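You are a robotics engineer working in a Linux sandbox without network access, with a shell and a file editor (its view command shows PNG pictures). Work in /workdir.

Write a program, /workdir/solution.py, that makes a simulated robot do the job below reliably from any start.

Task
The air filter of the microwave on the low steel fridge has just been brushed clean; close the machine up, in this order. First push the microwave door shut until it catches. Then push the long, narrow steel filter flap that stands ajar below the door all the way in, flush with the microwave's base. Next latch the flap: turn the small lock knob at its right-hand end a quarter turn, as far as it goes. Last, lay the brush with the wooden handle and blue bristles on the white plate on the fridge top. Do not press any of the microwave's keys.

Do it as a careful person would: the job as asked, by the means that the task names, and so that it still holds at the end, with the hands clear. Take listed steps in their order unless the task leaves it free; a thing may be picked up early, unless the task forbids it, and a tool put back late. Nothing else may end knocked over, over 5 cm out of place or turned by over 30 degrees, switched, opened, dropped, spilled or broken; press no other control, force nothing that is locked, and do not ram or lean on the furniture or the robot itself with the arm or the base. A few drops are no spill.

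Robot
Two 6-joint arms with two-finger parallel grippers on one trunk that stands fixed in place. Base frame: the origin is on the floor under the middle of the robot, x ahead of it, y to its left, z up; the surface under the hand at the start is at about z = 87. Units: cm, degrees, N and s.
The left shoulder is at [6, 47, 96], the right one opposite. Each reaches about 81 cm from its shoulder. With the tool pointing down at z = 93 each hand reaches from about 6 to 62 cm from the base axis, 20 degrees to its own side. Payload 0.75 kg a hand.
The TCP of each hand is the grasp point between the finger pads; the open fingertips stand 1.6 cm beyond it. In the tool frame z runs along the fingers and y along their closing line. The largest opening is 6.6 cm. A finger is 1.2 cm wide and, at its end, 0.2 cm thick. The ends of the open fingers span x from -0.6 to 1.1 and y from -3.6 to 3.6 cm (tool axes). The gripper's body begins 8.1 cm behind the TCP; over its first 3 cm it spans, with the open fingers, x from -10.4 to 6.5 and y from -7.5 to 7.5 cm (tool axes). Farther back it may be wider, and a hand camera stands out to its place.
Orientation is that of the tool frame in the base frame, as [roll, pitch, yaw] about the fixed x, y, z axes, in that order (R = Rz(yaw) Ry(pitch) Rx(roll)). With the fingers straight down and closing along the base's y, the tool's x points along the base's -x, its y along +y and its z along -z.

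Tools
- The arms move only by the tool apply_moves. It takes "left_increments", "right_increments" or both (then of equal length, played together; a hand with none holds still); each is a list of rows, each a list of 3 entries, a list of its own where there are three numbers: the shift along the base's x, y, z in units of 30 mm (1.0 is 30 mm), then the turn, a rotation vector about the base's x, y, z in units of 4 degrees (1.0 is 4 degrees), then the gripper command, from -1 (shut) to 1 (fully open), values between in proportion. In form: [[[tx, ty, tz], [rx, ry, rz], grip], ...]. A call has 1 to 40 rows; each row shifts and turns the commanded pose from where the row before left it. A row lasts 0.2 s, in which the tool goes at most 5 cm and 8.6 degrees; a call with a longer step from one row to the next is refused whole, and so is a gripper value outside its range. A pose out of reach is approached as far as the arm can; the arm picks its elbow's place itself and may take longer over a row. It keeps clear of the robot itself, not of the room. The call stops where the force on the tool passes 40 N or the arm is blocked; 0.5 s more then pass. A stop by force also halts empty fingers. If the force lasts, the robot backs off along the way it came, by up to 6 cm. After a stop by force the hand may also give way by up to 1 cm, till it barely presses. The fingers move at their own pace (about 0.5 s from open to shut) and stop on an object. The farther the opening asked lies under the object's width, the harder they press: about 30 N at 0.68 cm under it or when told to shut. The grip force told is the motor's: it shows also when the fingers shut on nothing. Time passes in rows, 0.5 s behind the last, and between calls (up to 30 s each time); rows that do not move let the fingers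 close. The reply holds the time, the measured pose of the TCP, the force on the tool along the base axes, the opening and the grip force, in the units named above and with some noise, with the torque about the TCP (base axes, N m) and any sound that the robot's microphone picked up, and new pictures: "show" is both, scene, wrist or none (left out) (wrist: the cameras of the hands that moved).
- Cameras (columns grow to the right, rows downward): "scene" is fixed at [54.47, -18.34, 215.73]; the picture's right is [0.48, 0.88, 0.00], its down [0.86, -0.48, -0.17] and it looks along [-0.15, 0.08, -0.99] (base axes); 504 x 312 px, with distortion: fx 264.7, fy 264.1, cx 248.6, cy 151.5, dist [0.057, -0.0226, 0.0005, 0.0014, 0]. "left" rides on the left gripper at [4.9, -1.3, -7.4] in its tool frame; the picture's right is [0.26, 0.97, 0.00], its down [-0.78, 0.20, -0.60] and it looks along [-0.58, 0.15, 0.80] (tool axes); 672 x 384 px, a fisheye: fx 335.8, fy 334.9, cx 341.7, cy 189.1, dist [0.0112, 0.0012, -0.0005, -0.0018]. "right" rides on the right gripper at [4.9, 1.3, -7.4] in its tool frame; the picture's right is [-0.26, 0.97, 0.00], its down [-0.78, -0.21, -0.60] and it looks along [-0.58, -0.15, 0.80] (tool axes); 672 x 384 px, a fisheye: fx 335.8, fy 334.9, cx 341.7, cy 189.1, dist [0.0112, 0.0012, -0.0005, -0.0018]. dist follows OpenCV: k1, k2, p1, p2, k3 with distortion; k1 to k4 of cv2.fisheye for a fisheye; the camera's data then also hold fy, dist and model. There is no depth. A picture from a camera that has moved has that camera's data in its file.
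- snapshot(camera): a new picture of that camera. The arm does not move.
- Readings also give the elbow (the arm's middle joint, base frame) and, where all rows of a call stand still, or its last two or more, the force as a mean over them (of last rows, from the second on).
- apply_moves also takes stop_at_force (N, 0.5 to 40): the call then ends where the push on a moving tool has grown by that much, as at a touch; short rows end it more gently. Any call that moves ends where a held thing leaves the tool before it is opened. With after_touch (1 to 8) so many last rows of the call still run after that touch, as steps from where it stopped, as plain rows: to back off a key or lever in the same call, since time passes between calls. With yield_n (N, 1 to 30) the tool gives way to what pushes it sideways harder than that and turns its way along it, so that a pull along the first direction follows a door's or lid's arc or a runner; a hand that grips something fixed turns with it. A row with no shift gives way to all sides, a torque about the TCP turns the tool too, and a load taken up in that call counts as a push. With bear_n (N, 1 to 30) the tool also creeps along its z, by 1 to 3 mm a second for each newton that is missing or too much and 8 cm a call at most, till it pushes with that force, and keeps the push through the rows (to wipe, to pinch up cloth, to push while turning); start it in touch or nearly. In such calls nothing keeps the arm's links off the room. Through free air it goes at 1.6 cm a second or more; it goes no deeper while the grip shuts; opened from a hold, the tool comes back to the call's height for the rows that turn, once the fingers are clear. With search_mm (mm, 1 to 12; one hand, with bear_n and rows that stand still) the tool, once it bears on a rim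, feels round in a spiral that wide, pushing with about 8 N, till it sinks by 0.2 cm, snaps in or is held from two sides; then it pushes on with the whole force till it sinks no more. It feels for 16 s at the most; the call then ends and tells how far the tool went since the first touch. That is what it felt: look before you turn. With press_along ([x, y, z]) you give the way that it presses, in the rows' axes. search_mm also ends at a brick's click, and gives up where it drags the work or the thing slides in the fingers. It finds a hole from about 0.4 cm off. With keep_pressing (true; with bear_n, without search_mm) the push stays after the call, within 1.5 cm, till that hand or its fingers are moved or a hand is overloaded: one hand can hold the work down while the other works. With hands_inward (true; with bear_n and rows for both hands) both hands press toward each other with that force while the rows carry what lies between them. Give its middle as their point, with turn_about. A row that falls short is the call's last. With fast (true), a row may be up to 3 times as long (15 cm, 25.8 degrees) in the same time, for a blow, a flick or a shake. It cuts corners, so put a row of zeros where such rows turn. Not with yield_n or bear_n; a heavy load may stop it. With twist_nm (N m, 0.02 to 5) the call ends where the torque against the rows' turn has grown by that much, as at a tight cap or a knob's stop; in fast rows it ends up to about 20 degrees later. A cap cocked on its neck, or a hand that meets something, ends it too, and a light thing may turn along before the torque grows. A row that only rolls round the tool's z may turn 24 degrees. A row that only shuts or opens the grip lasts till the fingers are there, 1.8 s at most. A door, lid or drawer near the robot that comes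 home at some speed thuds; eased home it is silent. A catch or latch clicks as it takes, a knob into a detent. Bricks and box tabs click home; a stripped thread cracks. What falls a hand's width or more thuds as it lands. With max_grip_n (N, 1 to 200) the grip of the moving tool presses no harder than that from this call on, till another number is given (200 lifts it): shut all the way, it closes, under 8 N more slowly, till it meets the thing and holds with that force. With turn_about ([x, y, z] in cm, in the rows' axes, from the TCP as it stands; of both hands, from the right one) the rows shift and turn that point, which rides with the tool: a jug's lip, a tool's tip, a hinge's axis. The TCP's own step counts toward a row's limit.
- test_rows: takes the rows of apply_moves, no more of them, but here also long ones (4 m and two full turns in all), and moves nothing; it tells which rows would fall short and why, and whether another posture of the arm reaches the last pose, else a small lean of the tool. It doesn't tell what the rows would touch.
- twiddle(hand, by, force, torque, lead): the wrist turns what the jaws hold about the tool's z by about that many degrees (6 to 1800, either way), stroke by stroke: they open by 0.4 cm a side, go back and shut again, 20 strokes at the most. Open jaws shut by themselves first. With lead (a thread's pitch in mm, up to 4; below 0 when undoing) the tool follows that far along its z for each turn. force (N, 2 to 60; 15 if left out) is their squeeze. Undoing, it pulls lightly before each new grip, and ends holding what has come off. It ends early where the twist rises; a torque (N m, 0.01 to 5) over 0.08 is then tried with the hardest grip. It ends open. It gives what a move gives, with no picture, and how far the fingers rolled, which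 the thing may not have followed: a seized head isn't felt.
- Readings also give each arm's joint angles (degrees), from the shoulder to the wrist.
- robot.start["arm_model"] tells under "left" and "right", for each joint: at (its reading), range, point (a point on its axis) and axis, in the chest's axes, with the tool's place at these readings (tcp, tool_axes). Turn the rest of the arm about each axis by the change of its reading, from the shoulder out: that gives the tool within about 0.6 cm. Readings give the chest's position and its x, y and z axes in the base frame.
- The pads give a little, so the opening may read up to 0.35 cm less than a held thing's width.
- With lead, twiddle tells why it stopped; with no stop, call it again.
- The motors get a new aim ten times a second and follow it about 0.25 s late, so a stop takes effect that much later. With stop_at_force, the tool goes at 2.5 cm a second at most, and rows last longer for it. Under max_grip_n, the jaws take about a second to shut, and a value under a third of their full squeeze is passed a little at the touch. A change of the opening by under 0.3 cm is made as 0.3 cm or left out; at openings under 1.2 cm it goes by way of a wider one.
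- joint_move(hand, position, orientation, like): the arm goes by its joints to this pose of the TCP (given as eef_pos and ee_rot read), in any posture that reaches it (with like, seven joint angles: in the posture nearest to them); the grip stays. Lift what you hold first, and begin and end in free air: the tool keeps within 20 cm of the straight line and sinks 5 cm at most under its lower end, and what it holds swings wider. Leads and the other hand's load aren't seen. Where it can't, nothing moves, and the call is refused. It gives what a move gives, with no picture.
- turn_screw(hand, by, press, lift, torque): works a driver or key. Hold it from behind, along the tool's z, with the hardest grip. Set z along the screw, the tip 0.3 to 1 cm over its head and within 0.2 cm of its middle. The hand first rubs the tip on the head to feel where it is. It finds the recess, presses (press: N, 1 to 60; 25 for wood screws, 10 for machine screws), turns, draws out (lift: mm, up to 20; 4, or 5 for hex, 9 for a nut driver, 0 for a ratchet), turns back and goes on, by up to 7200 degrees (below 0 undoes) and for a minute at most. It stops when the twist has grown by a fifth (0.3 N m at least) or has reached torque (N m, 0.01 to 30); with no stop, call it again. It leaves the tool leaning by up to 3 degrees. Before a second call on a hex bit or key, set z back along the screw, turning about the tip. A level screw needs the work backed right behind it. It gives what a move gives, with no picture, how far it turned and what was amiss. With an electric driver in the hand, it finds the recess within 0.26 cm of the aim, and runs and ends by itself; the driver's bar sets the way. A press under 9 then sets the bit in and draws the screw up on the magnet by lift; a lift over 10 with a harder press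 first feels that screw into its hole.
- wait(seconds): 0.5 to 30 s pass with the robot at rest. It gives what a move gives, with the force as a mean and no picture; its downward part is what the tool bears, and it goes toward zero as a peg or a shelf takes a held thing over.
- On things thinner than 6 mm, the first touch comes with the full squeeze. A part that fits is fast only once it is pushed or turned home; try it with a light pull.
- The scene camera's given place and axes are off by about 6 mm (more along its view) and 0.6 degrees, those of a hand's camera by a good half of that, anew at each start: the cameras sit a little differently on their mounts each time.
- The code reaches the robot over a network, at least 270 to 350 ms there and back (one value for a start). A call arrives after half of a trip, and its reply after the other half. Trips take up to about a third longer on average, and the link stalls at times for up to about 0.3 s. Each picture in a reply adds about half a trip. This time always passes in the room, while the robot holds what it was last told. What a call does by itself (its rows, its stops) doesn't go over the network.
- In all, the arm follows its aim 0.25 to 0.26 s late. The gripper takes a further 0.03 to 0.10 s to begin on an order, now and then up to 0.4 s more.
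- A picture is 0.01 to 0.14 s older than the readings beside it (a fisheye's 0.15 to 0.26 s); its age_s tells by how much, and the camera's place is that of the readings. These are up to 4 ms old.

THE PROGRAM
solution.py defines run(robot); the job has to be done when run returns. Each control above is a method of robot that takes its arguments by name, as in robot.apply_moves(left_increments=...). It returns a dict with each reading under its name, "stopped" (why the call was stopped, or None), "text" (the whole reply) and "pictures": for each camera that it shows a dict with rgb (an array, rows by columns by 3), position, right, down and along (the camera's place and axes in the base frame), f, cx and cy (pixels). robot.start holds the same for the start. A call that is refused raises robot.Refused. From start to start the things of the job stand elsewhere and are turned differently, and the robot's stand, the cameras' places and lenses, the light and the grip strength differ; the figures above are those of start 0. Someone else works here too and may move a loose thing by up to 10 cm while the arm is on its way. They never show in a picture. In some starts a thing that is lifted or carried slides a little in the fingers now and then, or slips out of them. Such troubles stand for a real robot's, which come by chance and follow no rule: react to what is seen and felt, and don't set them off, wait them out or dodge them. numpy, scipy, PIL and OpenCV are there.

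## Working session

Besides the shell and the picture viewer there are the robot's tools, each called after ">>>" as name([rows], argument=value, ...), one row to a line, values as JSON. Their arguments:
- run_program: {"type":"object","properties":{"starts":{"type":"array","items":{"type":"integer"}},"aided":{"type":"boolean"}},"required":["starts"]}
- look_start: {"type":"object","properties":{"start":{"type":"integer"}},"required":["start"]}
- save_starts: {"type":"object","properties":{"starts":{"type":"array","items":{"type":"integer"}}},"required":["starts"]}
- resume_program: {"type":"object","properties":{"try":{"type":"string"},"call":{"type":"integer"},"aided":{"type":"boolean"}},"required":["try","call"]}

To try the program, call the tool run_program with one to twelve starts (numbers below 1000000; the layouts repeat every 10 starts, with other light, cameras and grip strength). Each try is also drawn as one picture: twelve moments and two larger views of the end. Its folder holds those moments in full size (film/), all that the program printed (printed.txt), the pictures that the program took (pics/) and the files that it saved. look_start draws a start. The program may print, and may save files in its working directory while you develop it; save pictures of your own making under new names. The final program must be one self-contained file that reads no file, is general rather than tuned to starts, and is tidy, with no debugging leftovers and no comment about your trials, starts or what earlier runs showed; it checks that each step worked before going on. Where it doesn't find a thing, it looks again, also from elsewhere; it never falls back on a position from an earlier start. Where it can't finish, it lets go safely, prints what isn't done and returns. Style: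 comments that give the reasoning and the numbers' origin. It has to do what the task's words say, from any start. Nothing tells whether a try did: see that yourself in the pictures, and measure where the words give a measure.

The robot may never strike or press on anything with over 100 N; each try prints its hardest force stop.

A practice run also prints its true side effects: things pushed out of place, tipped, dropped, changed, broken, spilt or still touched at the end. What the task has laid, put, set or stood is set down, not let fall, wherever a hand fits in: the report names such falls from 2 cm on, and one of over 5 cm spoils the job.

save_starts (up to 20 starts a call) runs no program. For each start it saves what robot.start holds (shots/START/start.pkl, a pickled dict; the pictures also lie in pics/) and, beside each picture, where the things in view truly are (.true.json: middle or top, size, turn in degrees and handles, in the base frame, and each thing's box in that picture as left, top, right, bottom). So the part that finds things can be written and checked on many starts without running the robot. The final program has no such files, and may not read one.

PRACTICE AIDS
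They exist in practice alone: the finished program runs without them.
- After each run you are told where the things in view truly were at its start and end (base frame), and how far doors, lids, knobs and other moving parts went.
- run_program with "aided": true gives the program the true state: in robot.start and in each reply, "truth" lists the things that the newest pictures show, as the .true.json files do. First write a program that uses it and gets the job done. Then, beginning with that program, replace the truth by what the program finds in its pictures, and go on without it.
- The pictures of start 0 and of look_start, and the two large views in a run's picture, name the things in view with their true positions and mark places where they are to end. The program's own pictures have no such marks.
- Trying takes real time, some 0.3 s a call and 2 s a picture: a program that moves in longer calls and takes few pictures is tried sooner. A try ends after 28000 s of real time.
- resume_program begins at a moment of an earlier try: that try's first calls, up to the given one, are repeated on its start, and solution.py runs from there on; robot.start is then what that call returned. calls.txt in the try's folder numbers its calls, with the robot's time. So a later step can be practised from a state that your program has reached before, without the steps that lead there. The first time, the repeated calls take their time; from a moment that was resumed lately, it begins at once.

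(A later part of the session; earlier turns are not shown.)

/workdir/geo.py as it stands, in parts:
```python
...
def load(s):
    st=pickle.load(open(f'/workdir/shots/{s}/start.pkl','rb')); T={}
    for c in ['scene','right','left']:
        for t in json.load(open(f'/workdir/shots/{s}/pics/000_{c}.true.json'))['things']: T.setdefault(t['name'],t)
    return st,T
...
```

View /workdir/pics/a.png

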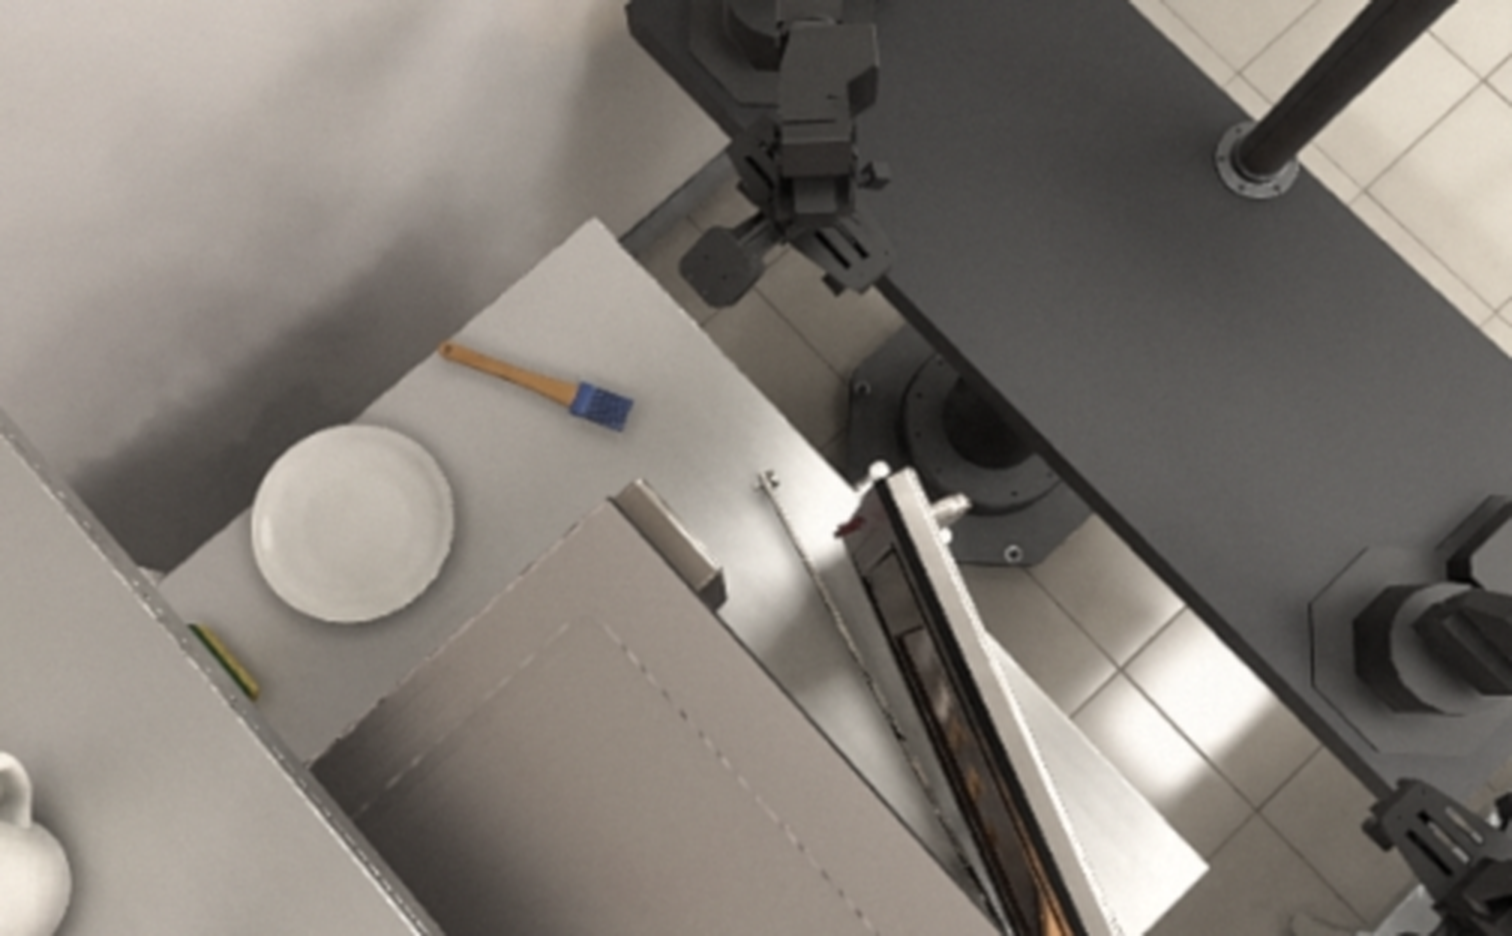

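View /workdir/pics/b.png

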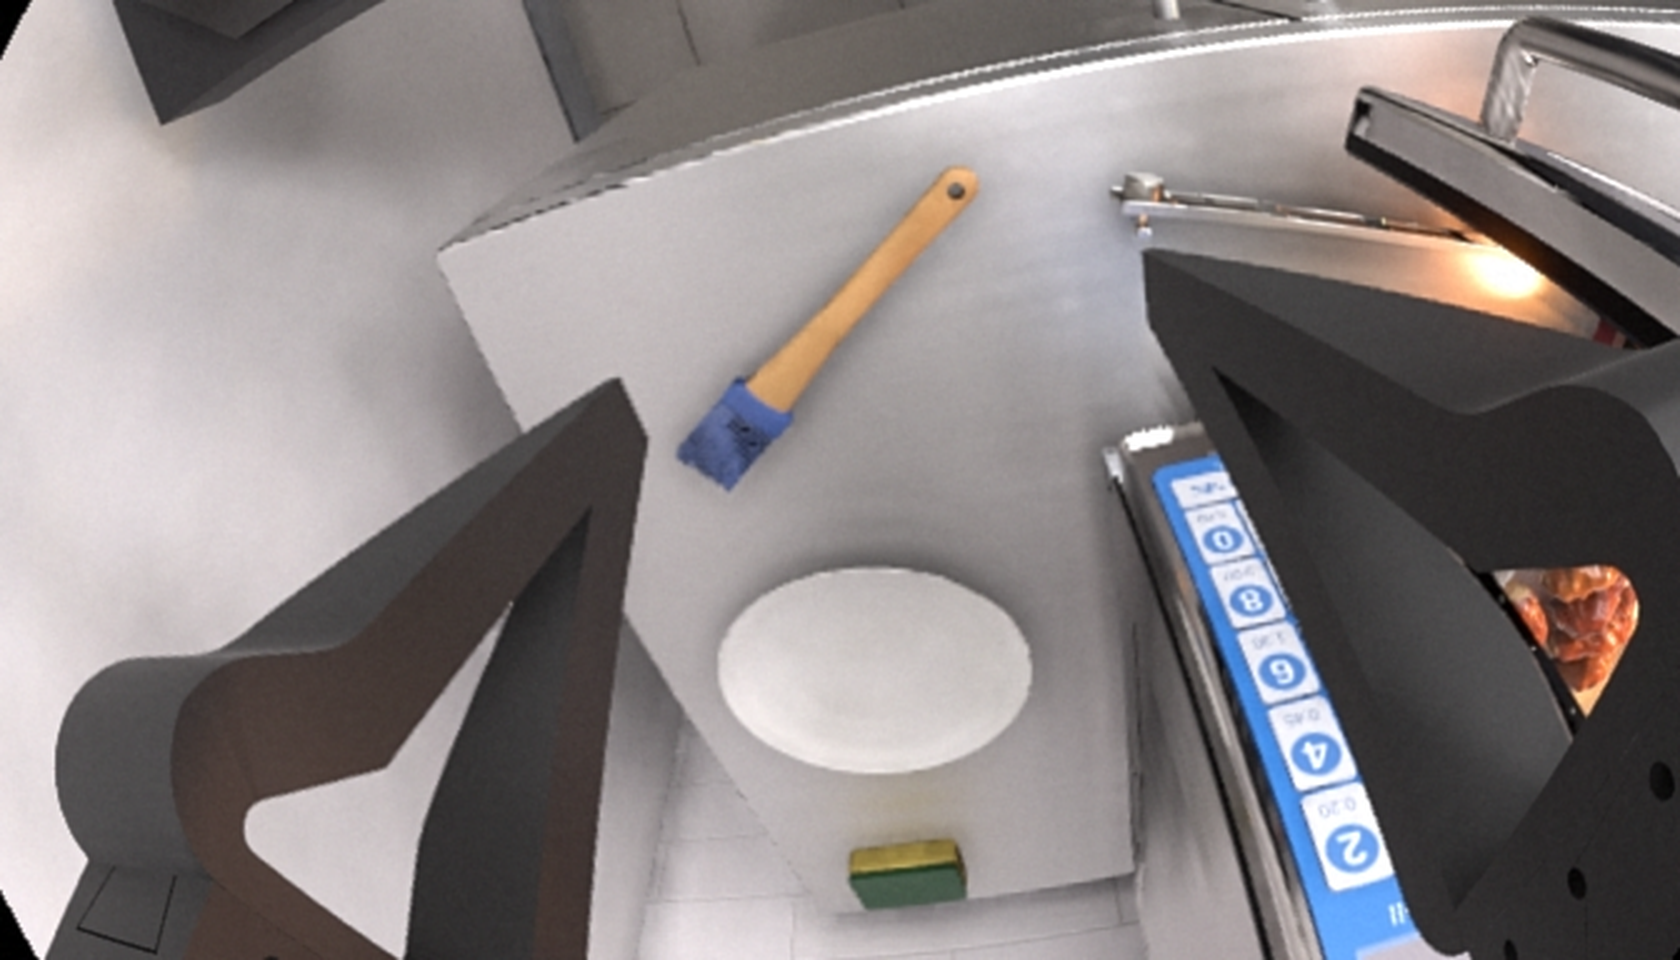

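```bash
cd /workdir; cat > kin.py <<'E'
from geo import *
from scipy.optimize import least_squares
st0,_=load(0)
def fk(q,side='right',full=False):
    m=st0['arm_model'][side]; T=np.eye(4); pts=[]
    for i in range(7):
        p=np.array(m['point'][i]); pts.append((T@np.r_[p,1])[:3]+[0,0,96])
        if i==2: continue
        a=np.array(m['axis'][i]); a=a/np.linalg.norm(a)
        R=Rot.from_rotvec(a*np.radians(q[i]-m['at'][i])).as_matrix()
        M=np.eye(4); M[:3,:3]=R; M[:3,3]=p-R@p; T=T@M
    P=(T@np.r_[m['tcp'],1])[:3]+[0,0,96]; R=T[:3,:3]@np.array(m['tool_axes']).T
    return (P,R,np.array(pts)) if full else (P,R)
def ik(P,R,q0=None,side='right'):
    m=st0['arm_model'][side]; idx=[0,1,3,4,5,6]; q0=np.array(m['at'] if q0 is None else q0,float); rg=np.array(m['range'])[idx]
    def f(x):
        q=np.zeros(7); q[idx]=x; p,r=fk(q,side)
        return np.r_[p-P,Rot.from_matrix(r@R.T).as_rotvec()*20]
    s=least_squares(f,np.clip(q0[idx],rg[:,0]+.1,rg[:,1]-.1),bounds=(rg[:,0],rg[:,1])); q=np.zeros(7); q[idx]=s.x
    return q,np.linalg.norm(s.fun)
def aim(pitch,yaw=0,roll=0):
    "tool z pitched below level by pitch, heading yaw, hand camera underneath"
    R0=np.array([[0,0,-1],[0,1,0],[1,0,0]],float).T
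    return Rot.from_euler('z',yaw,degrees=True).as_matrix()@Rot.from_euler('y',pitch,degrees=True).as_matrix()@R0@Rot.from_euler('z',roll,degrees=True).as_matrix()
if __name__=='__main__':
    np.set_printoptions(precision=1,suppress=True,linewidth=150)
    print(aim(90))
    for kx,ky in[(45.8,-11),(55.8,-11),(50.8,-16)]:
      for al in(35,50):
        q=None
        for phi in(-30,0,20,40,60):
            R=Rot.from_euler('x',phi,degrees=True).as_matrix()@aim(al); P=np.array([kx,ky,88.6])-R[:,2]*1.1
            q,e=ik(P,R,q); print(kx,ky,al,phi,q,round(e,2),fk(q,full=True)[2][[3,5]].ravel())
E
python3 kin.py
cat > lib0.py <<'E'
import numpy as np, cv2, pickle, time
from scipy.spatial.transform import Rotation as Rot
np.set_printoptions(precision=2,suppress=True,linewidth=170)
def RPY(r): return Rot.from_euler('xyz',r,degrees=True).as_matrix()
def rot(ax,a): return Rot.from_euler(ax,a,degrees=True).as_matrix()
def aim(pitch,yaw=0,roll=0):
    R0=np.array([[0,0,-1],[0,1,0],[1,0,0]],float).T
    return rot('z',yaw)@rot('y',pitch)@R0@rot('z',roll)
LOG=[]
class Arm:
    def __init__(s,robot,side):
        s.robot=robot; s.side=side; s.r=robot.start; s.P=s.pos.copy(); s.R=s.ori.copy(); s.grip=1.0
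    @property
    def pos(s): return np.array(s.r[s.side+'_eef_pos'])
    @property
    def ori(s): return RPY(s.r[s.side+'_ee_rot'])
    @property
    def force(s): return np.array(s.r[s.side+'_force'])
    def go(s,P=None,R=None,grip=None,step=3.0,turn=7.0,hold=0,tag='',**kw):
        P=s.P if P is None else np.array(P,float); R=s.R if R is None else R
        if grip is not None: s.grip=grip
        d=P-s.P; w=Rot.from_matrix(R@s.R.T).as_rotvec(degrees=True)
        n=int(max(1,np.ceil(np.linalg.norm(d)/step),np.ceil(np.linalg.norm(w)/turn)))
        rows=[[list(d/n/3),list(w/n/4),s.grip]]*n+[[[0,0,0],[0,0,0],s.grip]]*hold
        s.r=s.robot.apply_moves(**{s.side+'_increments':rows},**kw)
        s.P=P; s.R=R
        s.report(tag); return s.r
    def report(s,tag):
        r=s.r; LOG.append((tag,s.side,s.P.copy(),s.R.copy(),r))
        print(len(LOG)-1,tag,'t',r['time_s'],'cmd',s.P,'err',s.pos-s.P,Rot.from_matrix(s.ori@s.R.T).as_rotvec(degrees=True),'F',s.force,'T',r[s.side+'_torque'],'w',r[s.side+'_grip_width'],r[s.side+'_finger_force'],'stop',r['stopped'],r.get('sound',''))
        if 'truth' in r:
            o=[(t['name'][-4:],t['now']) for t in things(r) if 'now' in t and 'key' not in t['name']]
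            if o: print('     ',o)
def things(r):
    t=r.get('truth',[])
    return t['things'] if isinstance(t,dict) else t
def T(r,name):
    for t in things(r):
        if t['name']==name: return t
def dump(): pickle.dump(LOG,open('log.pkl','wb'))
E
cat > e1.py <<'E'
def run(robot):
    print(type(robot.start['truth']), str(robot.start['truth'])[:300])
    a=Arm(robot,'right'); k=np.array(T(robot.start,'filter lock knob')['pivot'])
    a.go([28,-20,108],aim(70),tag='a'); print(a.r['text']); print(a.r.keys())
    a.go(tag='still',hold=3)
    a.go(k+[-6,-4,10],aim(60,20),tag='b',show='both')
    a.go(k+[-4,-2,5],aim(55,20),tag='c',show='both')
    a.go(k+[-3,-1,3],aim(50,10),tag='d',show='both')
    a.go(k+[-3,-1,3],aim(50,10),grip=-0.3,hold=3,tag='e',show='wrist')
    a.go(k+[-3,-1,3],aim(50,10),grip=-1,hold=3,tag='f',show='wrist')
    a.go(k+[-8,-3,8],aim(30,10),grip=1,tag='g',show='both')
    a.go(k+[-12,-5,20],aim(10,20),grip=1,tag='h',show='both')
    dump()
E
cat lib0.py e1.py > solution.py
```

```text
[[-1.  0.  0.]
 [ 0.  1.  0.]
 [-0.  0. -1.]]
45.8 -11 35 -30 [ 61.8  37.6   0.   87.  -68.8  66.9  82.6] 0.0 [ 16.9 -26.7 116.1  28.5  -5.   99.1]
45.8 -11 35 0 [ 58.   27.9   0.  101.5 -76.4  45.6 113.4] 0.0 [ 16.2 -30.7 119.7  28.5 -11.  100.7]
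45.8 -11 35 20 [ 54.7  24.    0.  110.5 -96.   33.9 146.5] 0.0 [ 16.2 -32.6 121.   28.5 -15.1 100. ]
45.8 -11 35 40 [  52.5   22.3    0.   114.1 -112.5   29.2  175. ] 1.99 [ 16.3 -33.6 121.5  28.9 -17.2  99.7]
45.8 -11 35 60 [  50.8   20.4    0.   110.9 -101.4   22.4  175. ] 7.03 [ 16.1 -34.6 122.   30.4 -17.1 102.2]
45.8 -11 50 -30 [ 59.2  40.4   0.   74.  -51.   74.1  66.8] 0.0 [ 18.3 -26.4 115.   32.3  -2.9 102.6]
45.8 -11 50 0 [ 53.9  26.7   0.   94.2 -48.2  44.1  85.1] 0.0 [ 17.1 -31.8 120.1  32.3 -11.  104.8]
45.8 -11 50 20 [ 49.3  21.    0.  106.1 -57.4  22.  105.1] 0.0 [ 16.6 -34.7 121.9  32.3 -16.5 103.8]
45.8 -11 50 40 [  45.1   19.1    0.   113.6 -117.7    8.3  175. ] 1.1 [ 16.9 -36.1 122.4  32.5 -20.4 102. ]
45.8 -11 50 60 [  43.1   18.2    0.   111.1 -106.9    1.6  175. ] 6.34 [ 17.  -36.7 122.6  33.9 -20.9 103.6]
55.8 -11 35 -30 [ 52.3  47.3   0.   68.2 -68.1  62.5  69.9] 0.0 [ 22.  -26.4 112.   38.5  -5.   99.1]
55.8 -11 35 0 [ 47.9  37.2   0.   84.1 -71.3  39.9  98.6] 0.0 [ 21.3 -30.  116.3  38.5 -11.  100.7]
55.8 -11 35 20 [ 44.4  33.2   0.   93.3 -89.5  25.6 131.3] 0.0 [ 21.3 -32.  117.8  38.5 -15.1 100. ]
55.8 -11 35 40 [  41.7   32.1    0.    98.1 -119.8   19.7  175. ] 1.17 [ 21.7 -33.  118.3  38.8 -17.8  98.9]
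55.8 -11 35 60 [  40.5   31.7    0.    94.2 -106.6   13.4  175. ] 5.84 [ 21.8 -33.5 118.4  40.3 -17.7 100.8]
55.8 -11 50 -30 [ 50.6  53.8   0.   48.3 -49.8  75.6  51.5] 0.0 [ 23.6 -25.6 108.9  42.3  -2.9 102.6]
55.8 -11 50 0 [ 44.8  38.2   0.   73.6 -39.8  45.   67.8] 0.0 [ 22.5 -30.6 115.9  42.3 -11.  104.8]
55.8 -11 50 20 [ 40.   32.2   0.   86.5 -34.   22.3  74.6] 0.0 [ 22.1 -33.5 118.2  42.3 -16.5 103.8]
55.8 -11 50 40 [ 35.2  30.4   0.   96.2 -70.8  -1.9 122. ] 0.0 [ 22.6 -35.3 118.9  42.3 -21.4 101. ]
55.8 -11 50 60 [ 31.3  32.8   0.  102.4 -32.7 -25.7  94. ] 0.0 [ 24.2 -36.  118.   42.3 -25.   96.7]
50.8 -16 35 -30 [ 53.4  35.2   0.   91.7 -73.7  59.7  82.5] 0.0 [ 19.2 -29.2 117.1  33.5 -10.   99.1]
50.8 -16 35 0 [ 48.4  26.4   0.  104.2 -82.3  38.1 113.1] 0.0 [ 18.4 -33.  120.2  33.5 -16.  100.7]
50.8 -16 35 20 [  44.3   23.2    0.   111.9 -107.    26.8  150.6] 0.0 [ 18.4 -34.9 121.2  33.5 -20.1 100. ]
50.8 -16 35 40 [  42.2   21.8    0.   113.1 -119.1   21.9  175. ] 2.72 [ 18.4 -35.8 121.6  34.1 -21.5 100.4]
50.8 -16 35 60 [  40.2   20.3    0.   109.9 -106.5   13.9  175. ] 7.42 [ 18.2 -36.7 122.1  35.7 -21.9 102.7]
50.8 -16 50 -30 [ 51.3  38.    0.   78.4 -53.5  67.2  63.9] 0.0 [ 20.5 -28.9 116.   37.3  -7.9 102.6]
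50.8 -16 50 0 [ 44.8  25.8   0.   95.6 -47.4  37.9  77.8] 0.0 [ 19.1 -34.  120.4  37.3 -16.  104.8]
50.8 -16 50 20 [ 39.2  21.1   0.  105.9 -49.   15.6  89.9] 0.0 [ 18.7 -36.7 121.8  37.3 -21.5 103.8]
50.8 -16 50 40 [ 33.4  20.4   0.  114.1 -21.3  -9.1  71.2] 0.0 [ 19.4 -38.2 122.   37.3 -26.4 101. ]
50.8 -16 50 60 [ 28.6  24.4   0.  119.3 -29.7 -33.8  88.1] 0.0 [ 21.6 -38.5 120.9  37.3 -30.   96.7]
```

>>> run_program(starts=[5], aided=true)

```text
start 5: the program ran to its end; ended at 16 s after 9 calls; force stops 0; side effects: none; picture: runs/002_start5/film.png
truly, at the start (base frame, cm): microwave door middle [47.5, 20.7, 107.2], turned to 20.0 degrees (shut 0.0, open 105.0); air filter flap middle [49.8, 15.0, 88.6], turned to 15.0 degrees (shut 0.0, open 60.0); filter lock knob middle [42.8, -9.1, 88.7], turned to 90.0 degrees (shut 0.0, open 90.0); pastry brush middle [53.6, -33.1, 87.6], turned 117.0 degrees; side plate middle [76.4, -34.0, 88.0], turned 179.0 degrees; number two key middle [54.0, -9.7, 113.1], slid to -0.0 (shut 0.0, open 0.2); number four key middle [54.0, -9.7, 109.6], slid to -0.0 (shut 0.0, open 0.2); number one key middle [54.0, -7.4, 113.1], slid to -0.0 (shut 0.0, open 0.2); number three key middle [54.0, -7.4, 109.6], slid to -0.0 (shut 0.0, open 0.2); number six key middle [54.0, -9.7, 106.1], slid to -0.0 (shut 0.0, open 0.2); number five key middle [54.0, -7.4, 106.1], slid to -0.0 (shut 0.0, open 0.2); number eight key middle [54.0, -9.7, 102.5], slid to -0.0 (shut 0.0, open 0.2); number seven key middle [54.0, -7.4, 102.5], slid to -0.0 (shut 0.0, open 0.2); number zero key middle [54.0, -9.7, 99.0], slid to -0.0 (shut 0.0, open 0.2); number nine key middle [54.0, -7.4, 99.0], slid to -0.0 (shut 0.0, open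 0.2); ten more seconds key middle [54.0, -8.6, 96.2], slid to -0.0 (shut 0.0, open 0.2)
truly, at the end (base frame, cm): microwave door middle [47.5, 20.7, 107.2], turned to 20.0 degrees (shut 0.0, open 105.0); air filter flap middle [49.8, 15.0, 88.6], turned to 15.0 degrees (shut 0.0, open 60.0); filter lock knob middle [42.8, -9.1, 88.7], turned to 90.0 degrees (shut 0.0, open 90.0); pastry brush middle [53.6, -33.1, 87.6], turned 117.0 degrees; side plate middle [76.4, -34.0, 88.0], turned 179.0 degrees; number six key middle [54.0, -9.7, 106.1], slid to -0.0 (shut 0.0, open 0.2); number four key middle [54.0, -9.7, 109.6], slid to -0.0 (shut 0.0, open 0.2); number eight key middle [54.0, -9.7, 102.5], slid to -0.0 (shut 0.0, open 0.2); number two key middle [54.0, -9.7, 113.1], slid to -0.0 (shut 0.0, open 0.2); number five key middle [54.0, -7.4, 106.1], slid to -0.0 (shut 0.0, open 0.2); number three key middle [54.0, -7.4, 109.6], slid to -0.0 (shut 0.0, open 0.2); number seven key middle [54.0, -7.4, 102.5], slid to -0.0 (shut 0.0, open 0.2); number one key middle [54.0, -7.4, 113.1], slid to -0.0 (shut 0.0, open 0.2); full power key middle [54.0, -5.2, 107.7], slid to -0.0 (shut 0.0, open 0.2); number zero key middle [54.0, -9.7, 99.0], slid to -0.0 (shut 0.0, open 0.2); medium power key middle [54.0, -5.2, 109.7], slid to -0.0 (shut 0.0, open 0.2)
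truly, parts that move: microwave door turns from 0 (shut) to 105 (open) degrees: 20 at the start, 20 to 20 on the way, 20 at the end; air filter flap turns from 0 (shut) to 60 (open) degrees: 15 at the start, 15 to 15 on the way, 15 at the end; filter lock knob turns from 0 (shut) to 90 (open) degrees: 90 at the start, 90 to 90 on the way, 90 at the end; number two key slides from 0 (shut) to 2 (open) mm: -0 at the start, -0 to -0 on the way, -0 at the end; number four key slides from 0 (shut) to 2 (open) mm: -0 at the start, -0 to -0 on the way, -0 at the end; number one key slides from 0 (shut) to 2 (open) mm: -0 at the start, -0 to -0 on the way, -0 at the end; number three key slides from 0 (shut) to 2 (open) mm: -0 at the start, -0 to -0 on the way, -0 at the end; number six key slides from 0 (shut) to 2 (open) mm: -0 at the start, -0 to -0 on the way, -0 at the end
, 90.4, -0.2, 109.3, 0.1]
left_elbow: [1.81, 46.99, 126.31]
right_eef_pos: [28.0, -19.87, 107.94]
right_ee_rot: [-179.3, 19.2, -179.4]
right_force: [7.9, 12.8, 6.7]
right_torque: [-0.17, 0.15, -0.03]
right_grip_width: 6.6
right_finger_force: 0.0
right_joint angles: [60.5, -8.6, 0.0, 98.2, -17.0, 81.6, 61.2]
right_elbow: [6.68, -45.8, 126.59]
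right joints allow a turn about the tool's z of: [110.0, -230.0]
chest position: [0.01, 0.0, 96.0]
chest axes: [[1.0, 0.0, 0.0], [0.0, 1.0, 0.0], [0.0, 0.0, 1.0]]
dict_keys(['stopped', 'text', 'time_s', 'left_eef_pos', 'left_ee_rot', 'left_force', 'left_torque', 'left_grip_width', 'left_finger_force', 'left_joint angles', 'left_elbow', 'right_eef_pos', 'right_ee_rot', 'right_force', 'right_torque', 'right_grip_width', 'right_finger_force', 'right_joint angles', 'right_elbow', "right joints allow a turn about the tool's z of", 'chest position', 'chest axes', 'truth', 'pictures'])
1 still t 2.9 cmd [ 28. -20. 108.] err [-0.07  0.06 -0.14] [-0.76  0.59  0.53] F [ 7.6 11.5  6. ] T [-0.27, 0.3, -0.05] w 6.6 0.1 stop None 
      [('door', 20.0), ('flap', 15.0), ('knob', 90.0)]
2 b t 4.7 cmd [ 37.1 -13.1  98.6] err [-0.5  -0.35  0.62] [ 0.87 -0.11  0.05] F [0.  3.  6.6] T [-0.13, 0.25, -0.18] w 6.6 0.1 stop None 
      [('door', 20.0), ('flap', 15.0), ('knob', 90.0)]
3 c t 6.3 cmd [ 39.1 -11.1  93.6] err [-0.33 -0.42  0.52] [0.65 0.13 0.36] F [2.9 2.  6.6] T [-0.27, 0.18, -0.19] w 6.6 0.0 stop None 
      [('door', 20.0), ('flap', 15.0), ('knob', 90.0)]
4 d t 7.8 cmd [ 40.1 -10.1  91.6] err [-0.43 -0.7  -0.05] [0.34 0.26 0.62] F [ -7.3 -14.1  -0.1] T [0.33, 0.08, 0.17] w 6.6 0.0 stop None 
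      [('door', 20.0), ('flap', 15.0), ('knob', 90.0)]
5 e t 10.0 cmd [ 40.1 -10.1  91.6] err [-0.3  -0.6  -0.04] [ 0.39 -0.03  0.32] F [ -6.  -13.1   0.7] T [0.32, 0.0, 0.27] w 2.34 0.0 stop None 
      [('door', 20.0), ('flap', 15.0), ('knob', 90.0)]
6 f t 11.9 cmd [ 40.1 -10.1  91.6] err [-0.35 -0.56 -0.06] [0.28 0.15 0.56] F [-4.5 -9.2  1.8] T [0.22, 0.08, 0.15] w 0.0 18.4 stop None 
      [('door', 20.0), ('flap', 15.0), ('knob', 90.0), ('door', 0.0)]
7 g t 13.5 cmd [ 35.1 -12.1  96.6] err [-0.09 -0.2  -1.1 ] [-0.89  0.85  0.39] F [ 6.3 14.6 -4. ] T [0.19, 0.27, 0.22] w 6.58 0.1 stop None 
      [('door', 20.0), ('flap', 15.0), ('knob', 90.0)]
8 h t 15.6 cmd [ 31.1 -14.1 108.6] err [-0.02  0.2  -0.81] [-1.12  0.18  0.49] F [ 6.  13.3 -1.4] T [0.0, 0.32, 0.25] w 6.58 0.0 stop None 
      [('door', 20.0), ('flap', 15.0), ('knob', 90.0)]
```

```bash
cd /workdir; ls runs/002_start5 runs/002_start5/pics runs/002_start5/film; cat runs/002_start5/calls.txt | cut -c1-200; cat > mont.py <<'E'
import sys
from PIL import Image, ImageDraw
def mont(files,out,cols=2,scale=1.0,crop=None):
    ims=[Image.open(f).convert('RGB') for f in files]
    if crop: ims=[i.crop(crop) for i in ims]
    ims=[i.resize((int(i.width*scale),int(i.height*scale)),Image.LANCZOS) for i in ims]
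    w=max(i.width for i in ims); h=max(i.height for i in ims)
    M=Image.new('RGB',(w*cols,h*((len(ims)+cols-1)//cols)))
    for k,i in enumerate(ims):
        ImageDraw.Draw(i).text((3,3),'/'.join(files[k].split('/')[-3::2]),fill=(255,0,0)); M.paste(i,((k%cols)*w,(k//cols)*h))
    M.save(out)
if __name__=='__main__':
    crop=None if sys.argv[3]=='-' else tuple(map(int,sys.argv[3].split(',')))
    mont(sys.argv[4:],'/workdir/pics/a.png',int(sys.argv[1]),float(sys.argv[2]),crop)
E
python3 mont.py 2 1.2 - $(ls runs/002_start5/pics/*right.png | tail -6)
```

```text
runs/002_start5:
calls.txt
film
film.png
log.pkl
pics
printed.txt
solution.py

runs/002_start5/film:
00_0s.png
01_5s.png
02_5s.png
03_6s.png
04_6s.png
05_8s.png
06_8s.png
07_14s.png
08_14s.png
09_16s.png
10_16s.png
11_16s.png

runs/002_start5/pics:
000_left.json
000_left.png
000_right.json
000_right.png
000_scene.json
000_scene.png
003_right.json
003_right.png
003_scene.json
003_scene.png
004_right.json
004_right.png
004_scene.json
004_scene.png
005_right.json
005_right.png
005_scene.json
005_scene.png
006_right.json
006_right.png
007_right.json
007_right.png
008_right.json
008_right.png
008_scene.json
008_scene.png
009_right.json
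009_right.png
009_scene.json
009_scene.png
1 1.3 s apply_moves
2 2.9 s apply_moves
3 4.7 s apply_moves
4 6.3 s apply_moves
5 7.8 s apply_moves
6 10.0 s apply_moves
7 11.9 s apply_moves
8 13.5 s apply_moves
9 15.6 s apply_moves
```

View /workdir/pics/a.png

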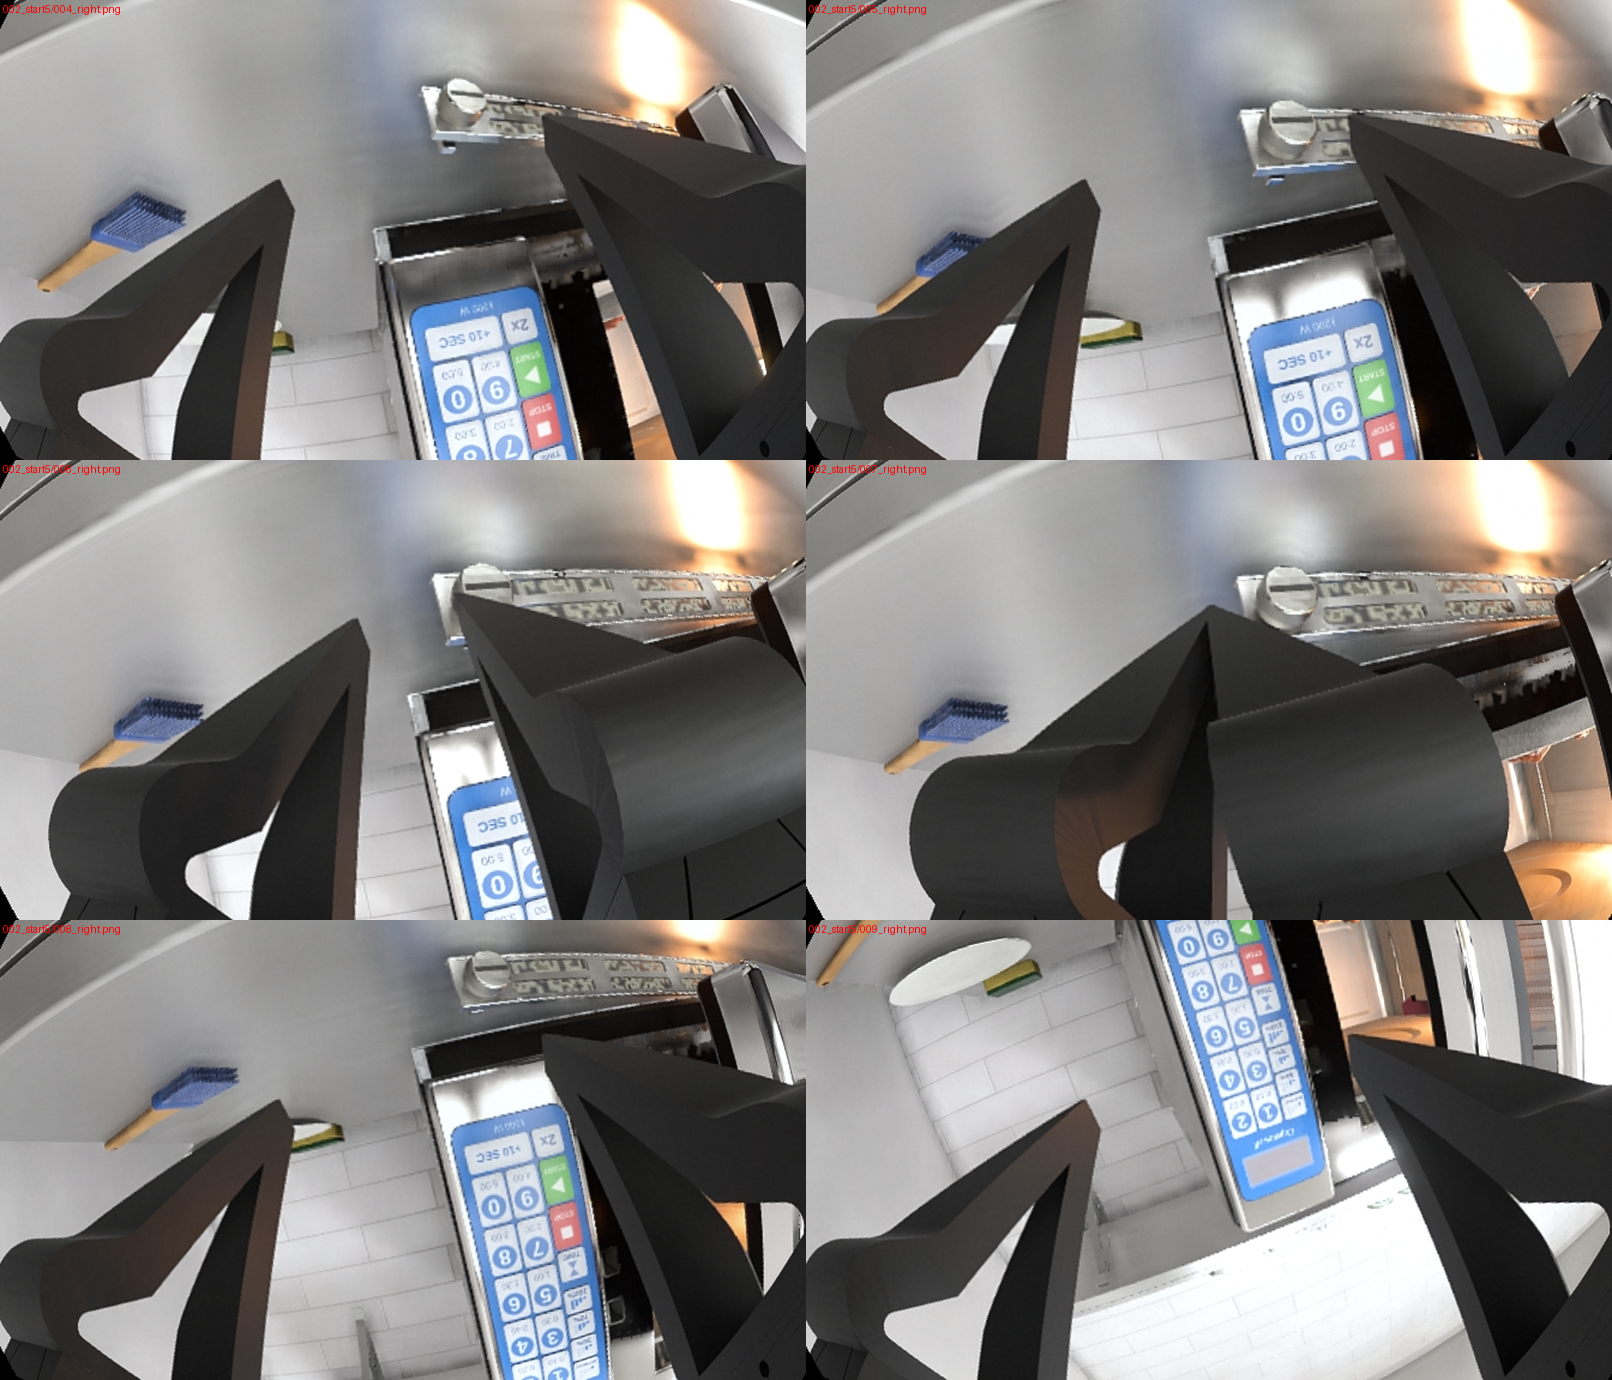

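```bash
cd /workdir; cat > e2.py <<'E'
def tipgo(a,tip,R,**kw): return a.go(np.array(tip)-1.6*R[:,2],R,**kw)
def run(robot):
    a=Arm(robot,'right'); l=Arm(robot,'left')
    H=np.array(T(robot.start,'microwave door')['pivot']); F=np.array(T(robot.start,'air filter flap')['pivot'])
    a.go([22,-22,112],aim(35,10),tag='look',show='wrist')
    def door(ang,r,z,out): return H+rot('z',-ang)@np.array([-1.35-out,-r,z-87])
    def flap(ang,r,z,out): return F+rot('z',-ang)@np.array([-0.2-out,-r,z-87])
    l.go(l.P+[-9,0,0],grip=-0.9,tag='back')
    R=aim(25,-15)
    tipgo(l,door(20,30,105,8),R,tag='pre',show='both')
    for ang,out in[(20,1),(12,0),(5,0),(2,0),(0,0),(0,-.5),(0,-1),(0,-1.5)]:
        tipgo(l,door(ang,30,105,out),R,step=1.2,tag=f'door{ang} {out}',show='wrist' if ang<3 else 'none'); print('   ',[x for x in l.r['text'].split('\n') if 'sound' in x or 'hear' in x or 'click' in x], l.pos+1.6*l.ori[:,2]-H)
    tipgo(l,door(0,30,105,12),R,tag='off',show='both')
    l.go([22,42,116],aim(70,0),tag='park')
    R=aim(50,15)
    tipgo(a,flap(15,46,95,5),R,grip=-0.9,tag='pre',show='wrist')
    tipgo(a,flap(15,46,88.9,2.5),R,tag='pre',show='wrist')
    tipgo(a,flap(8,46,88.9,0),R,step=1.2,tag='f8',show='wrist')
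    R=aim(38,15)
    for ang,out in[(4,0),(1,0),(0,-.3),(0,-.8)]:
        tipgo(a,flap(ang,46,88.9,out),R,step=1.2,tag=f'flap{ang} {out}',show='both'); print('   ',[x for x in a.r['text'].split('\n') if 'sound' in x or 'hear' in x or 'click' in x], a.pos+1.6*a.ori[:,2]-F)
    tipgo(a,flap(0,47,92,7),aim(45,15),tag='off',show='both')
    K=flap(0,51.3,88.6,0.6)
    for al,phi,d,g in[(45,0,5,1),(45,20,5,1),(45,20,2.5,0.2),(45,40,2.5,0.2)]:
        R=rot('x',phi)@aim(al); tipgo(a,K-d*R[:,2],R,grip=g,hold=2,tag=f'k{al} {phi} {d}',show='both')
    dump()
E
cat lib0.py e2.py > solution.py
```

```text
(no output)
```

>>> run_program(starts=[1], aided=true)

```text
start 1: the program ran to its end; ended at 49 s after 25 calls; force stops 2, the hardest at 40 N; side effects: none; picture: runs/003_start1/film.png
truly, at the start (base frame, cm): microwave door middle [42.5, 20.7, 107.2], turned to 20.0 degrees (shut 0.0, open 105.0); air filter flap middle [44.8, 15.0, 88.6], turned to 15.0 degrees (shut 0.0, open 60.0); filter lock knob middle [37.8, -9.1, 88.7], turned to 90.0 degrees (shut 0.0, open 90.0); pastry brush middle [41.9, -25.0, 87.6], turned -55.0 degrees; side plate middle [65.2, -28.3, 88.0], turned 81.0 degrees; number two key middle [49.0, -9.7, 113.1], slid to -0.0 (shut 0.0, open 0.2); number four key middle [49.0, -9.7, 109.6], slid to -0.0 (shut 0.0, open 0.2); number six key middle [49.0, -9.7, 106.1], slid to -0.0 (shut 0.0, open 0.2); number eight key middle [49.0, -9.7, 102.5], slid to -0.0 (shut 0.0, open 0.2); number zero key middle [49.0, -9.7, 99.0], slid to -0.0 (shut 0.0, open 0.2); number nine key middle [49.0, -7.4, 99.0], slid to -0.0 (shut 0.0, open 0.2); ten more seconds key middle [49.0, -8.6, 96.2], slid to -0.0 (shut 0.0, open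 0.2)
truly, at the end (base frame, cm): microwave door middle [49.9, 19.4, 107.2], turned to 0.0 degrees (shut 0.0, open 105.0); air filter flap middle [50.7, 14.2, 88.6], turned to 2.0 degrees (shut 0.0, open 60.0); filter lock knob middle [49.4, -10.9, 88.7], turned to 90.0 degrees (shut 0.0, open 90.0); pastry brush middle [41.9, -25.0, 87.6], turned -55.0 degrees; side plate middle [65.2, -28.3, 88.0], turned 81.0 degrees; ten more seconds key middle [49.0, -8.6, 96.2], slid to -0.0 (shut 0.0, open 0.2); number zero key middle [49.0, -9.7, 99.0], slid to -0.0 (shut 0.0, open 0.2); double portion key middle [49.0, -5.2, 96.2], slid to -0.0 (shut 0.0, open 0.2); number nine key middle [49.0, -7.4, 99.0], slid to -0.0 (shut 0.0, open 0.2); start key middle [49.0, -5.2, 98.8], slid to -0.0 (shut 0.0, open 0.2); number eight key middle [49.0, -9.7, 102.5], slid to -0.0 (shut 0.0, open 0.2); number seven key middle [49.0, -7.4, 102.5], slid to -0.0 (shut 0.0, open 0.2); stop key middle [49.0, -5.2, 102.1], slid to -0.0 (shut 0.0, open 0.2); number six key middle [49.0, -9.7, 106.1], slid to -0.0 (shut 0.0, open 0.2); time key middle [49.0, -5.2, 104.9], slid to -0.0 (shut 0.0, open 0.2); number five key middle [49.0, -7.4, 106.1], slid to -0.0 (shut 0.0, open 0.2)
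truly, parts that move: microwave door turns from 0 (shut) to 105 (open) degrees: 20 at the start, -0 to 20 on the way, 0 at the end; air filter flap turns from 0 (shut) to 60 (open) degrees: 15 at the start, 2 to 15 on the way, 2 at the end; filter lock knob turns from 0 (shut) to 90 (open) degrees: 90 at the start, 90 to 90 on the way, 90 at the end; number two key slides from 0 (shut) to 2 (open) mm: -0 at the start, -0 to -0 on the way, -0 at the end; number four key slides from 0 (shut) to 2 (open) mm: -0 at the start, -0 to -0 on the way, -0 at the end; number six key slides from 0 (shut) to 2 (open) mm: -0 at the start, -0 to -0 on the way, -0 at the end; number eight key slides from 0 (shut) to 2 (open) mm: -0 at the start, -0 to -0 on the way, -0 at the end; number zero key slides from 0 (shut) to 2 (open) mm: -0 at the start, -0 to -0 on the way, -0 at the end
      [('door', 0.0), ('flap', 15.0), ('knob', 90.0)]
15 f8 t 32.4 cmd [43.91 -5.39 90.13] err [-0.61 -0.69 -0.12] [-0.07 -0.02  0.24] F [ -8.3 -11.5   1.9] T [-0.35, 0.01, -0.19] w 0.29 0.0 stop None 
      [('door', -0.0), ('flap', 7.5), ('knob', 90.0)]
16 flap4 0 t 34.0 cmd [46.87 -5.8  89.89] err [-0.38 -0.3   0.29] [0.42 0.11 0.55] F [0.3 2.6 5. ] T [-0.19, -0.02, -0.32] w 0.29 0.0 stop None 
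      [('door', 0.0), ('flap', 3.2), ('knob', 90.0)]
    [] [ -3.8  -46.15   2.2 ]
17 flap1 0 t 36.2 cmd [49.28 -5.92 89.89] err [-1.75 -0.04 -0.28] [0.55 1.08 0.42] F [ 2.1  4.  -0.2] T [0.26, 0.12, 0.14] w 0.31 0.3 stop stopped in row 3 (right hand): the force on the tool passed its limit at 40 N (the readings are from after the stop); the commanded pose is now the measured one 
      [('door', 0.0), ('flap', 2.0), ('knob', 90.0)]
    [] [ -2.77 -46.02   1.61]
18 flap0 -0.3 t 37.6 cmd [50.38 -5.93 89.89] err [-2.81  0.02 -0.28] [0.64 1.51 0.45] F [-27.5 -23.5   5.1] T [0.06, -0.24, -0.14] w 0.4 3.4 stop None 
      [('door', 0.0), ('flap', 2.0), ('knob', 90.0)]
    [] [ -2.74 -45.96   1.6 ]
19 flap0 -0.8 t 39.2 cmd [50.88 -5.93 89.89] err [-3.31  0.18 -0.33] [ 1.24  2.06 -0.1 ] F [1.5 3.5 0.8] T [0.21, 0.1, 0.09] w 0.31 0.8 stop stopped in row 1 (right hand): the force on the tool passed its limit at 40 N (the readings are from after the stop); the commanded pose is now the measured one 
      [('door', 0.0), ('flap', 2.0), ('knob', 90.0)]
    [] [ -2.75 -45.8    1.54]
20 off t 41.0 cmd [43.21 -6.89 93.13] err [-2.86 -0.03 -1.02] [0.24 1.92 0.2 ] F [ 7.8 12.7 -4.7] T [0.2, -0.05, 0.22] w 0.29 0.0 stop None 
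      [('door', 0.0), ('flap', 2.0), ('knob', 90.0)]
21 k45 0 5 t 43.1 cmd [ 46.03 -10.9   93.27] err [-3.28 -0.09 -0.05] [0.72 1.5  0.4 ] F [-4.  -8.1 -2.1] T [0.25, -0.01, 0.24] w 6.59 0.0 stop None 
      [('door', 0.0), ('flap', 2.0), ('knob', 90.0)]
22 k45 20 5 t 45.4 cmd [ 46.03 -12.5   92.99] err [-3.15  0.16 -0.8 ] [0.17 1.78 0.33] F [ 8.  13.2 -3.6] T [-0.22, 0.04, -0.34] w 6.59 0.0 stop None 
      [('door', 0.0), ('flap', 2.0), ('knob', 90.0)]
23 k45 20 2.5 t 47.1 cmd [ 47.8  -11.89  91.32] err [-3.37 -0.03  0.45] [1.48 1.12 0.27] F [-9.1 -8.1  3.5] T [-0.18, 0.02, -0.32] w 4.0 0.1 stop None 
      [('door', 0.0), ('flap', 2.0), ('knob', 90.0)]
24 k45 40 2.5 t 48.9 cmd [ 47.8  -12.76  90.82] err [-3.23  0.54 -0.35] [-3.49  1.66  0.24] F [ 6.8  8.7 -5.1] T [0.0, -0.09, -0.1] w 4.0 0.1 stop None 
      [('door', 0.0), ('flap', 2.0), ('knob', 90.0)]
```

```bash
cd /workdir; head -42 runs/003_start1/printed.txt | cut -c1-230; ls runs/003_start1/pics | tr '\n' ' '; R=runs/003_start1/pics; python3 mont.py 2 1.2 - $R/003_left.png $R/009_left.png $R/012_left.png $R/018_right.png $R/022_right.png $R/024_right.png
```

```text
0 look t 2.5 cmd [ 22. -22. 112.] err [-0.27  0.23  0.11] [-0.24  0.36  0.85] F [ 2.  10.2  3.3] T [0.18, 0.1, 0.28] w 6.61 0.1 stop None 
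      [('door', 20.0), ('flap', 15.0), ('knob', 90.0)]
1 back t 4.2 cmd [ 21.02  46.99 115.92] err [ 0.25 -0.04  0.1 ] [ 0.2 -0.2 -0. ] F [ 8.   1.5 10.5] T [0.06, -0.35, -0.01] w 0.25 0.0 stop None 
      [('door', 20.0), ('flap', 15.0), ('knob', 90.0)]
2 pre t 7.4 cmd [ 29.55  16.48 105.68] err [-0.18  0.3   0.35] [-0.38 -0.11  0.37] F [ 0.4 -0.4  6.9] T [0.1, 0.0, 0.29] w 0.25 0.1 stop None 
      [('door', 20.0), ('flap', 15.0), ('knob', 90.0)]
3 door20 1 t 9.9 cmd [ 36.13  14.09 105.68] err [-0.28  0.38 -0.3 ] [ 0.39 -0.    0.22] F [-7.8 11.6 -2.2] T [0.03, 0.02, 0.35] w 0.25 0.0 stop None 
      [('door', 20.0), ('flap', 15.0), ('knob', 90.0)]
    [] [-12.75 -27.    17.7 ]
4 door12 0 t 11.7 cmd [ 41.04  12.41 105.68] err [-0.36  0.39 -0.35] [ 0.48 -0.03  0.2 ] F [-9.3 11.5 -1.8] T [0.08, -0.08, 0.29] w 0.25 0.0 stop None 
      [('door', 13.4), ('flap', 15.0), ('knob', 90.0)]
    [] [ -7.92 -28.66  17.65]
5 door5 0 t 13.4 cmd [ 44.64  11.71 105.68] err [-0.47  0.26 -0.58] [ 0.52 -0.04  0.09] F [-9.7 12.1 -2.1] T [0.17, -0.16, 0.26] w 0.25 0.0 stop None 
      [('door', 6.8), ('flap', 15.0), ('knob', 90.0)]
    [] [ -4.43 -29.5   17.42]
6 door2 0 t 14.6 cmd [ 46.2   11.54 105.68] err [-0.42  0.19 -0.57] [0.54 0.06 0.09] F [-10.6  11.5  -2. ] T [0.13, -0.12, 0.29] w 0.25 0.1 stop None 
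      [('door', 3.7), ('flap', 15.0), ('knob', 90.0)]
    [] [ -2.82 -29.74  17.43]
7 door0 0 t 15.9 cmd [ 47.25  11.48 105.68] err [-0.37  0.23 -0.56] [ 0.5   0.07 -0.  ] F [-11.1  12.3  -1.9] T [0.13, -0.11, 0.3] w 0.25 0.0 stop None 
      [('door', -0.0), ('flap', 15.0), ('knob', 90.0)]
    ['heard: click'] [ -1.72 -29.76  17.44]
8 door0 -0.5 t 17.1 cmd [ 47.75  11.48 105.68] err [-0.36  0.15 -0.49] [0.54 0.06 0.09] F [-10.5  11.7  -2.4] T [0.19, -0.11, 0.29] w 0.25 0.1 stop None 
      [('door', 0.0), ('flap', 15.0), ('knob', 90.0)]
    [] [ -1.21 -29.84  17.51]
9 door0 -1 t 18.4 cmd [ 48.25  11.48 105.68] err [-0.49  0.05 -0.53] [ 0.46  0.08 -0.09] F [-13.7  12.   -2.9] T [0.13, -0.11, 0.25] w 0.23 0.0 stop None 
      [('door', -0.0), ('flap', 15.0), ('knob', 90.0)]
    [] [ -0.84 -29.94  17.47]
10 door0 -1.5 t 19.6 cmd [ 48.75  11.48 105.68] err [-0.94 -0.45 -0.65] [ 0.26  0.45 -0.93] F [-19.5  12.3  -2.2] T [0.17, -0.08, 0.18] w 0.22 0.1 stop None 
      [('door', -0.0), ('flap', 15.0), ('knob', 90.0)]
    [] [ -0.8  -30.46  17.34]
11 off t 21.6 cmd [ 35.25  11.48 105.68] err [ 0.2  -0.08 -1.18] [ 1.52  0.17 -0.12] F [  7.2 -14.   -2. ] T [-0.06, -0.01, -0.34] w 0.25 0.0 stop None 
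      [('door', 0.0), ('flap', 15.0), ('knob', 90.0)]
12 park t 25.3 cmd [ 22.  42. 116.] err [ 0.09 -0.44 -0.42] [ 0.66  0.2  -0.36] F [ 1.4 -2.2 -9.1] T [-0.07, -0.3, -0.03] w 0.25 0.1 stop None 
      [('door', 0.0), ('flap', 15.0), ('knob', 90.0)]
13 pre t 28.2 cmd [33.58 -2.95 96.23] err [-0.27 -0.66 -0.18] [-0.07 -0.33  0.47] F [ -6.8 -12.4   0. ] T [-0.27, -0.08, -0.22] w 0.29 0.0 stop None 
      [('door', 0.0), ('flap', 15.0), ('knob', 90.0)]
14 pre t 29.9 cmd [35.99 -3.6  90.13] err [-0.14 -0.46  0.2 ] [ 0.62 -0.25  0.35] F [1.1 2.5 5.5] T [-0.22, 0.05, -0.28] w 0.29 0.1 stop None 
      [('door', 0.0), ('flap', 15.0), ('knob', 90.0)]
15 f8 t 32.4 cmd [43.91 -5.39 90.13] err [-0.61 -0.69 -0.12] [-0.07 -0.02  0.24] F [ -8.3 -11.5   1.9] T [-0.35, 0.01, -0.19] w 0.29 0.0 stop None 
      [('door', -0.0), ('flap', 7.5), ('knob', 90.0)]
16 flap4 0 t 34.0 cmd [46.87 -5.8  89.89] err [-0.38 -0.3   0.29] [0.42 0.11 0.55] F [0.3 2.6 5. ] T [-0.19, -0.02, -0.32] w 0.29 0.0 stop None 
      [('door', 0.0), ('flap', 3.2), ('knob', 90.0)]
000_left.json 000_left.png 000_right.json 000_right.png 000_scene.json 000_scene.png 001_right.json 001_right.png 003_left.json 003_left.png 003_scene.json 003_scene.png 008_left.json 008_left.png 009_left.json 009_left.png 010_left.json 010_left.png 011_left.json 011_left.png 012_left.json 012_left.png 014_left.json 014_left.png 014_scene.json 014_scene.png 016_right.json 016_right.png 018_right.json 018_right.png 019_right.json 019_right.png 020_right.json 020_right.png 020_scene.json 020_scene.png 021_right.json 021_right.png 021_scene.json 021_scene.png 022_right.json 022_right.png 022_scene.json 022_scene.png 023_right.json 023_right.png 023_scene.json 023_scene.png 024_right.json 024_right.png 024_scene.json 024_scene.png 025_right.json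 025_right.png 025_scene.json 025_scene.png 026_right.json 026_right.png 026_scene.json 026_scene.png 027_right.json 027_right.png 027_scene.json 027_scene.png 028_right.json 028_right.png 028_scene.json 028_scene.png 
```

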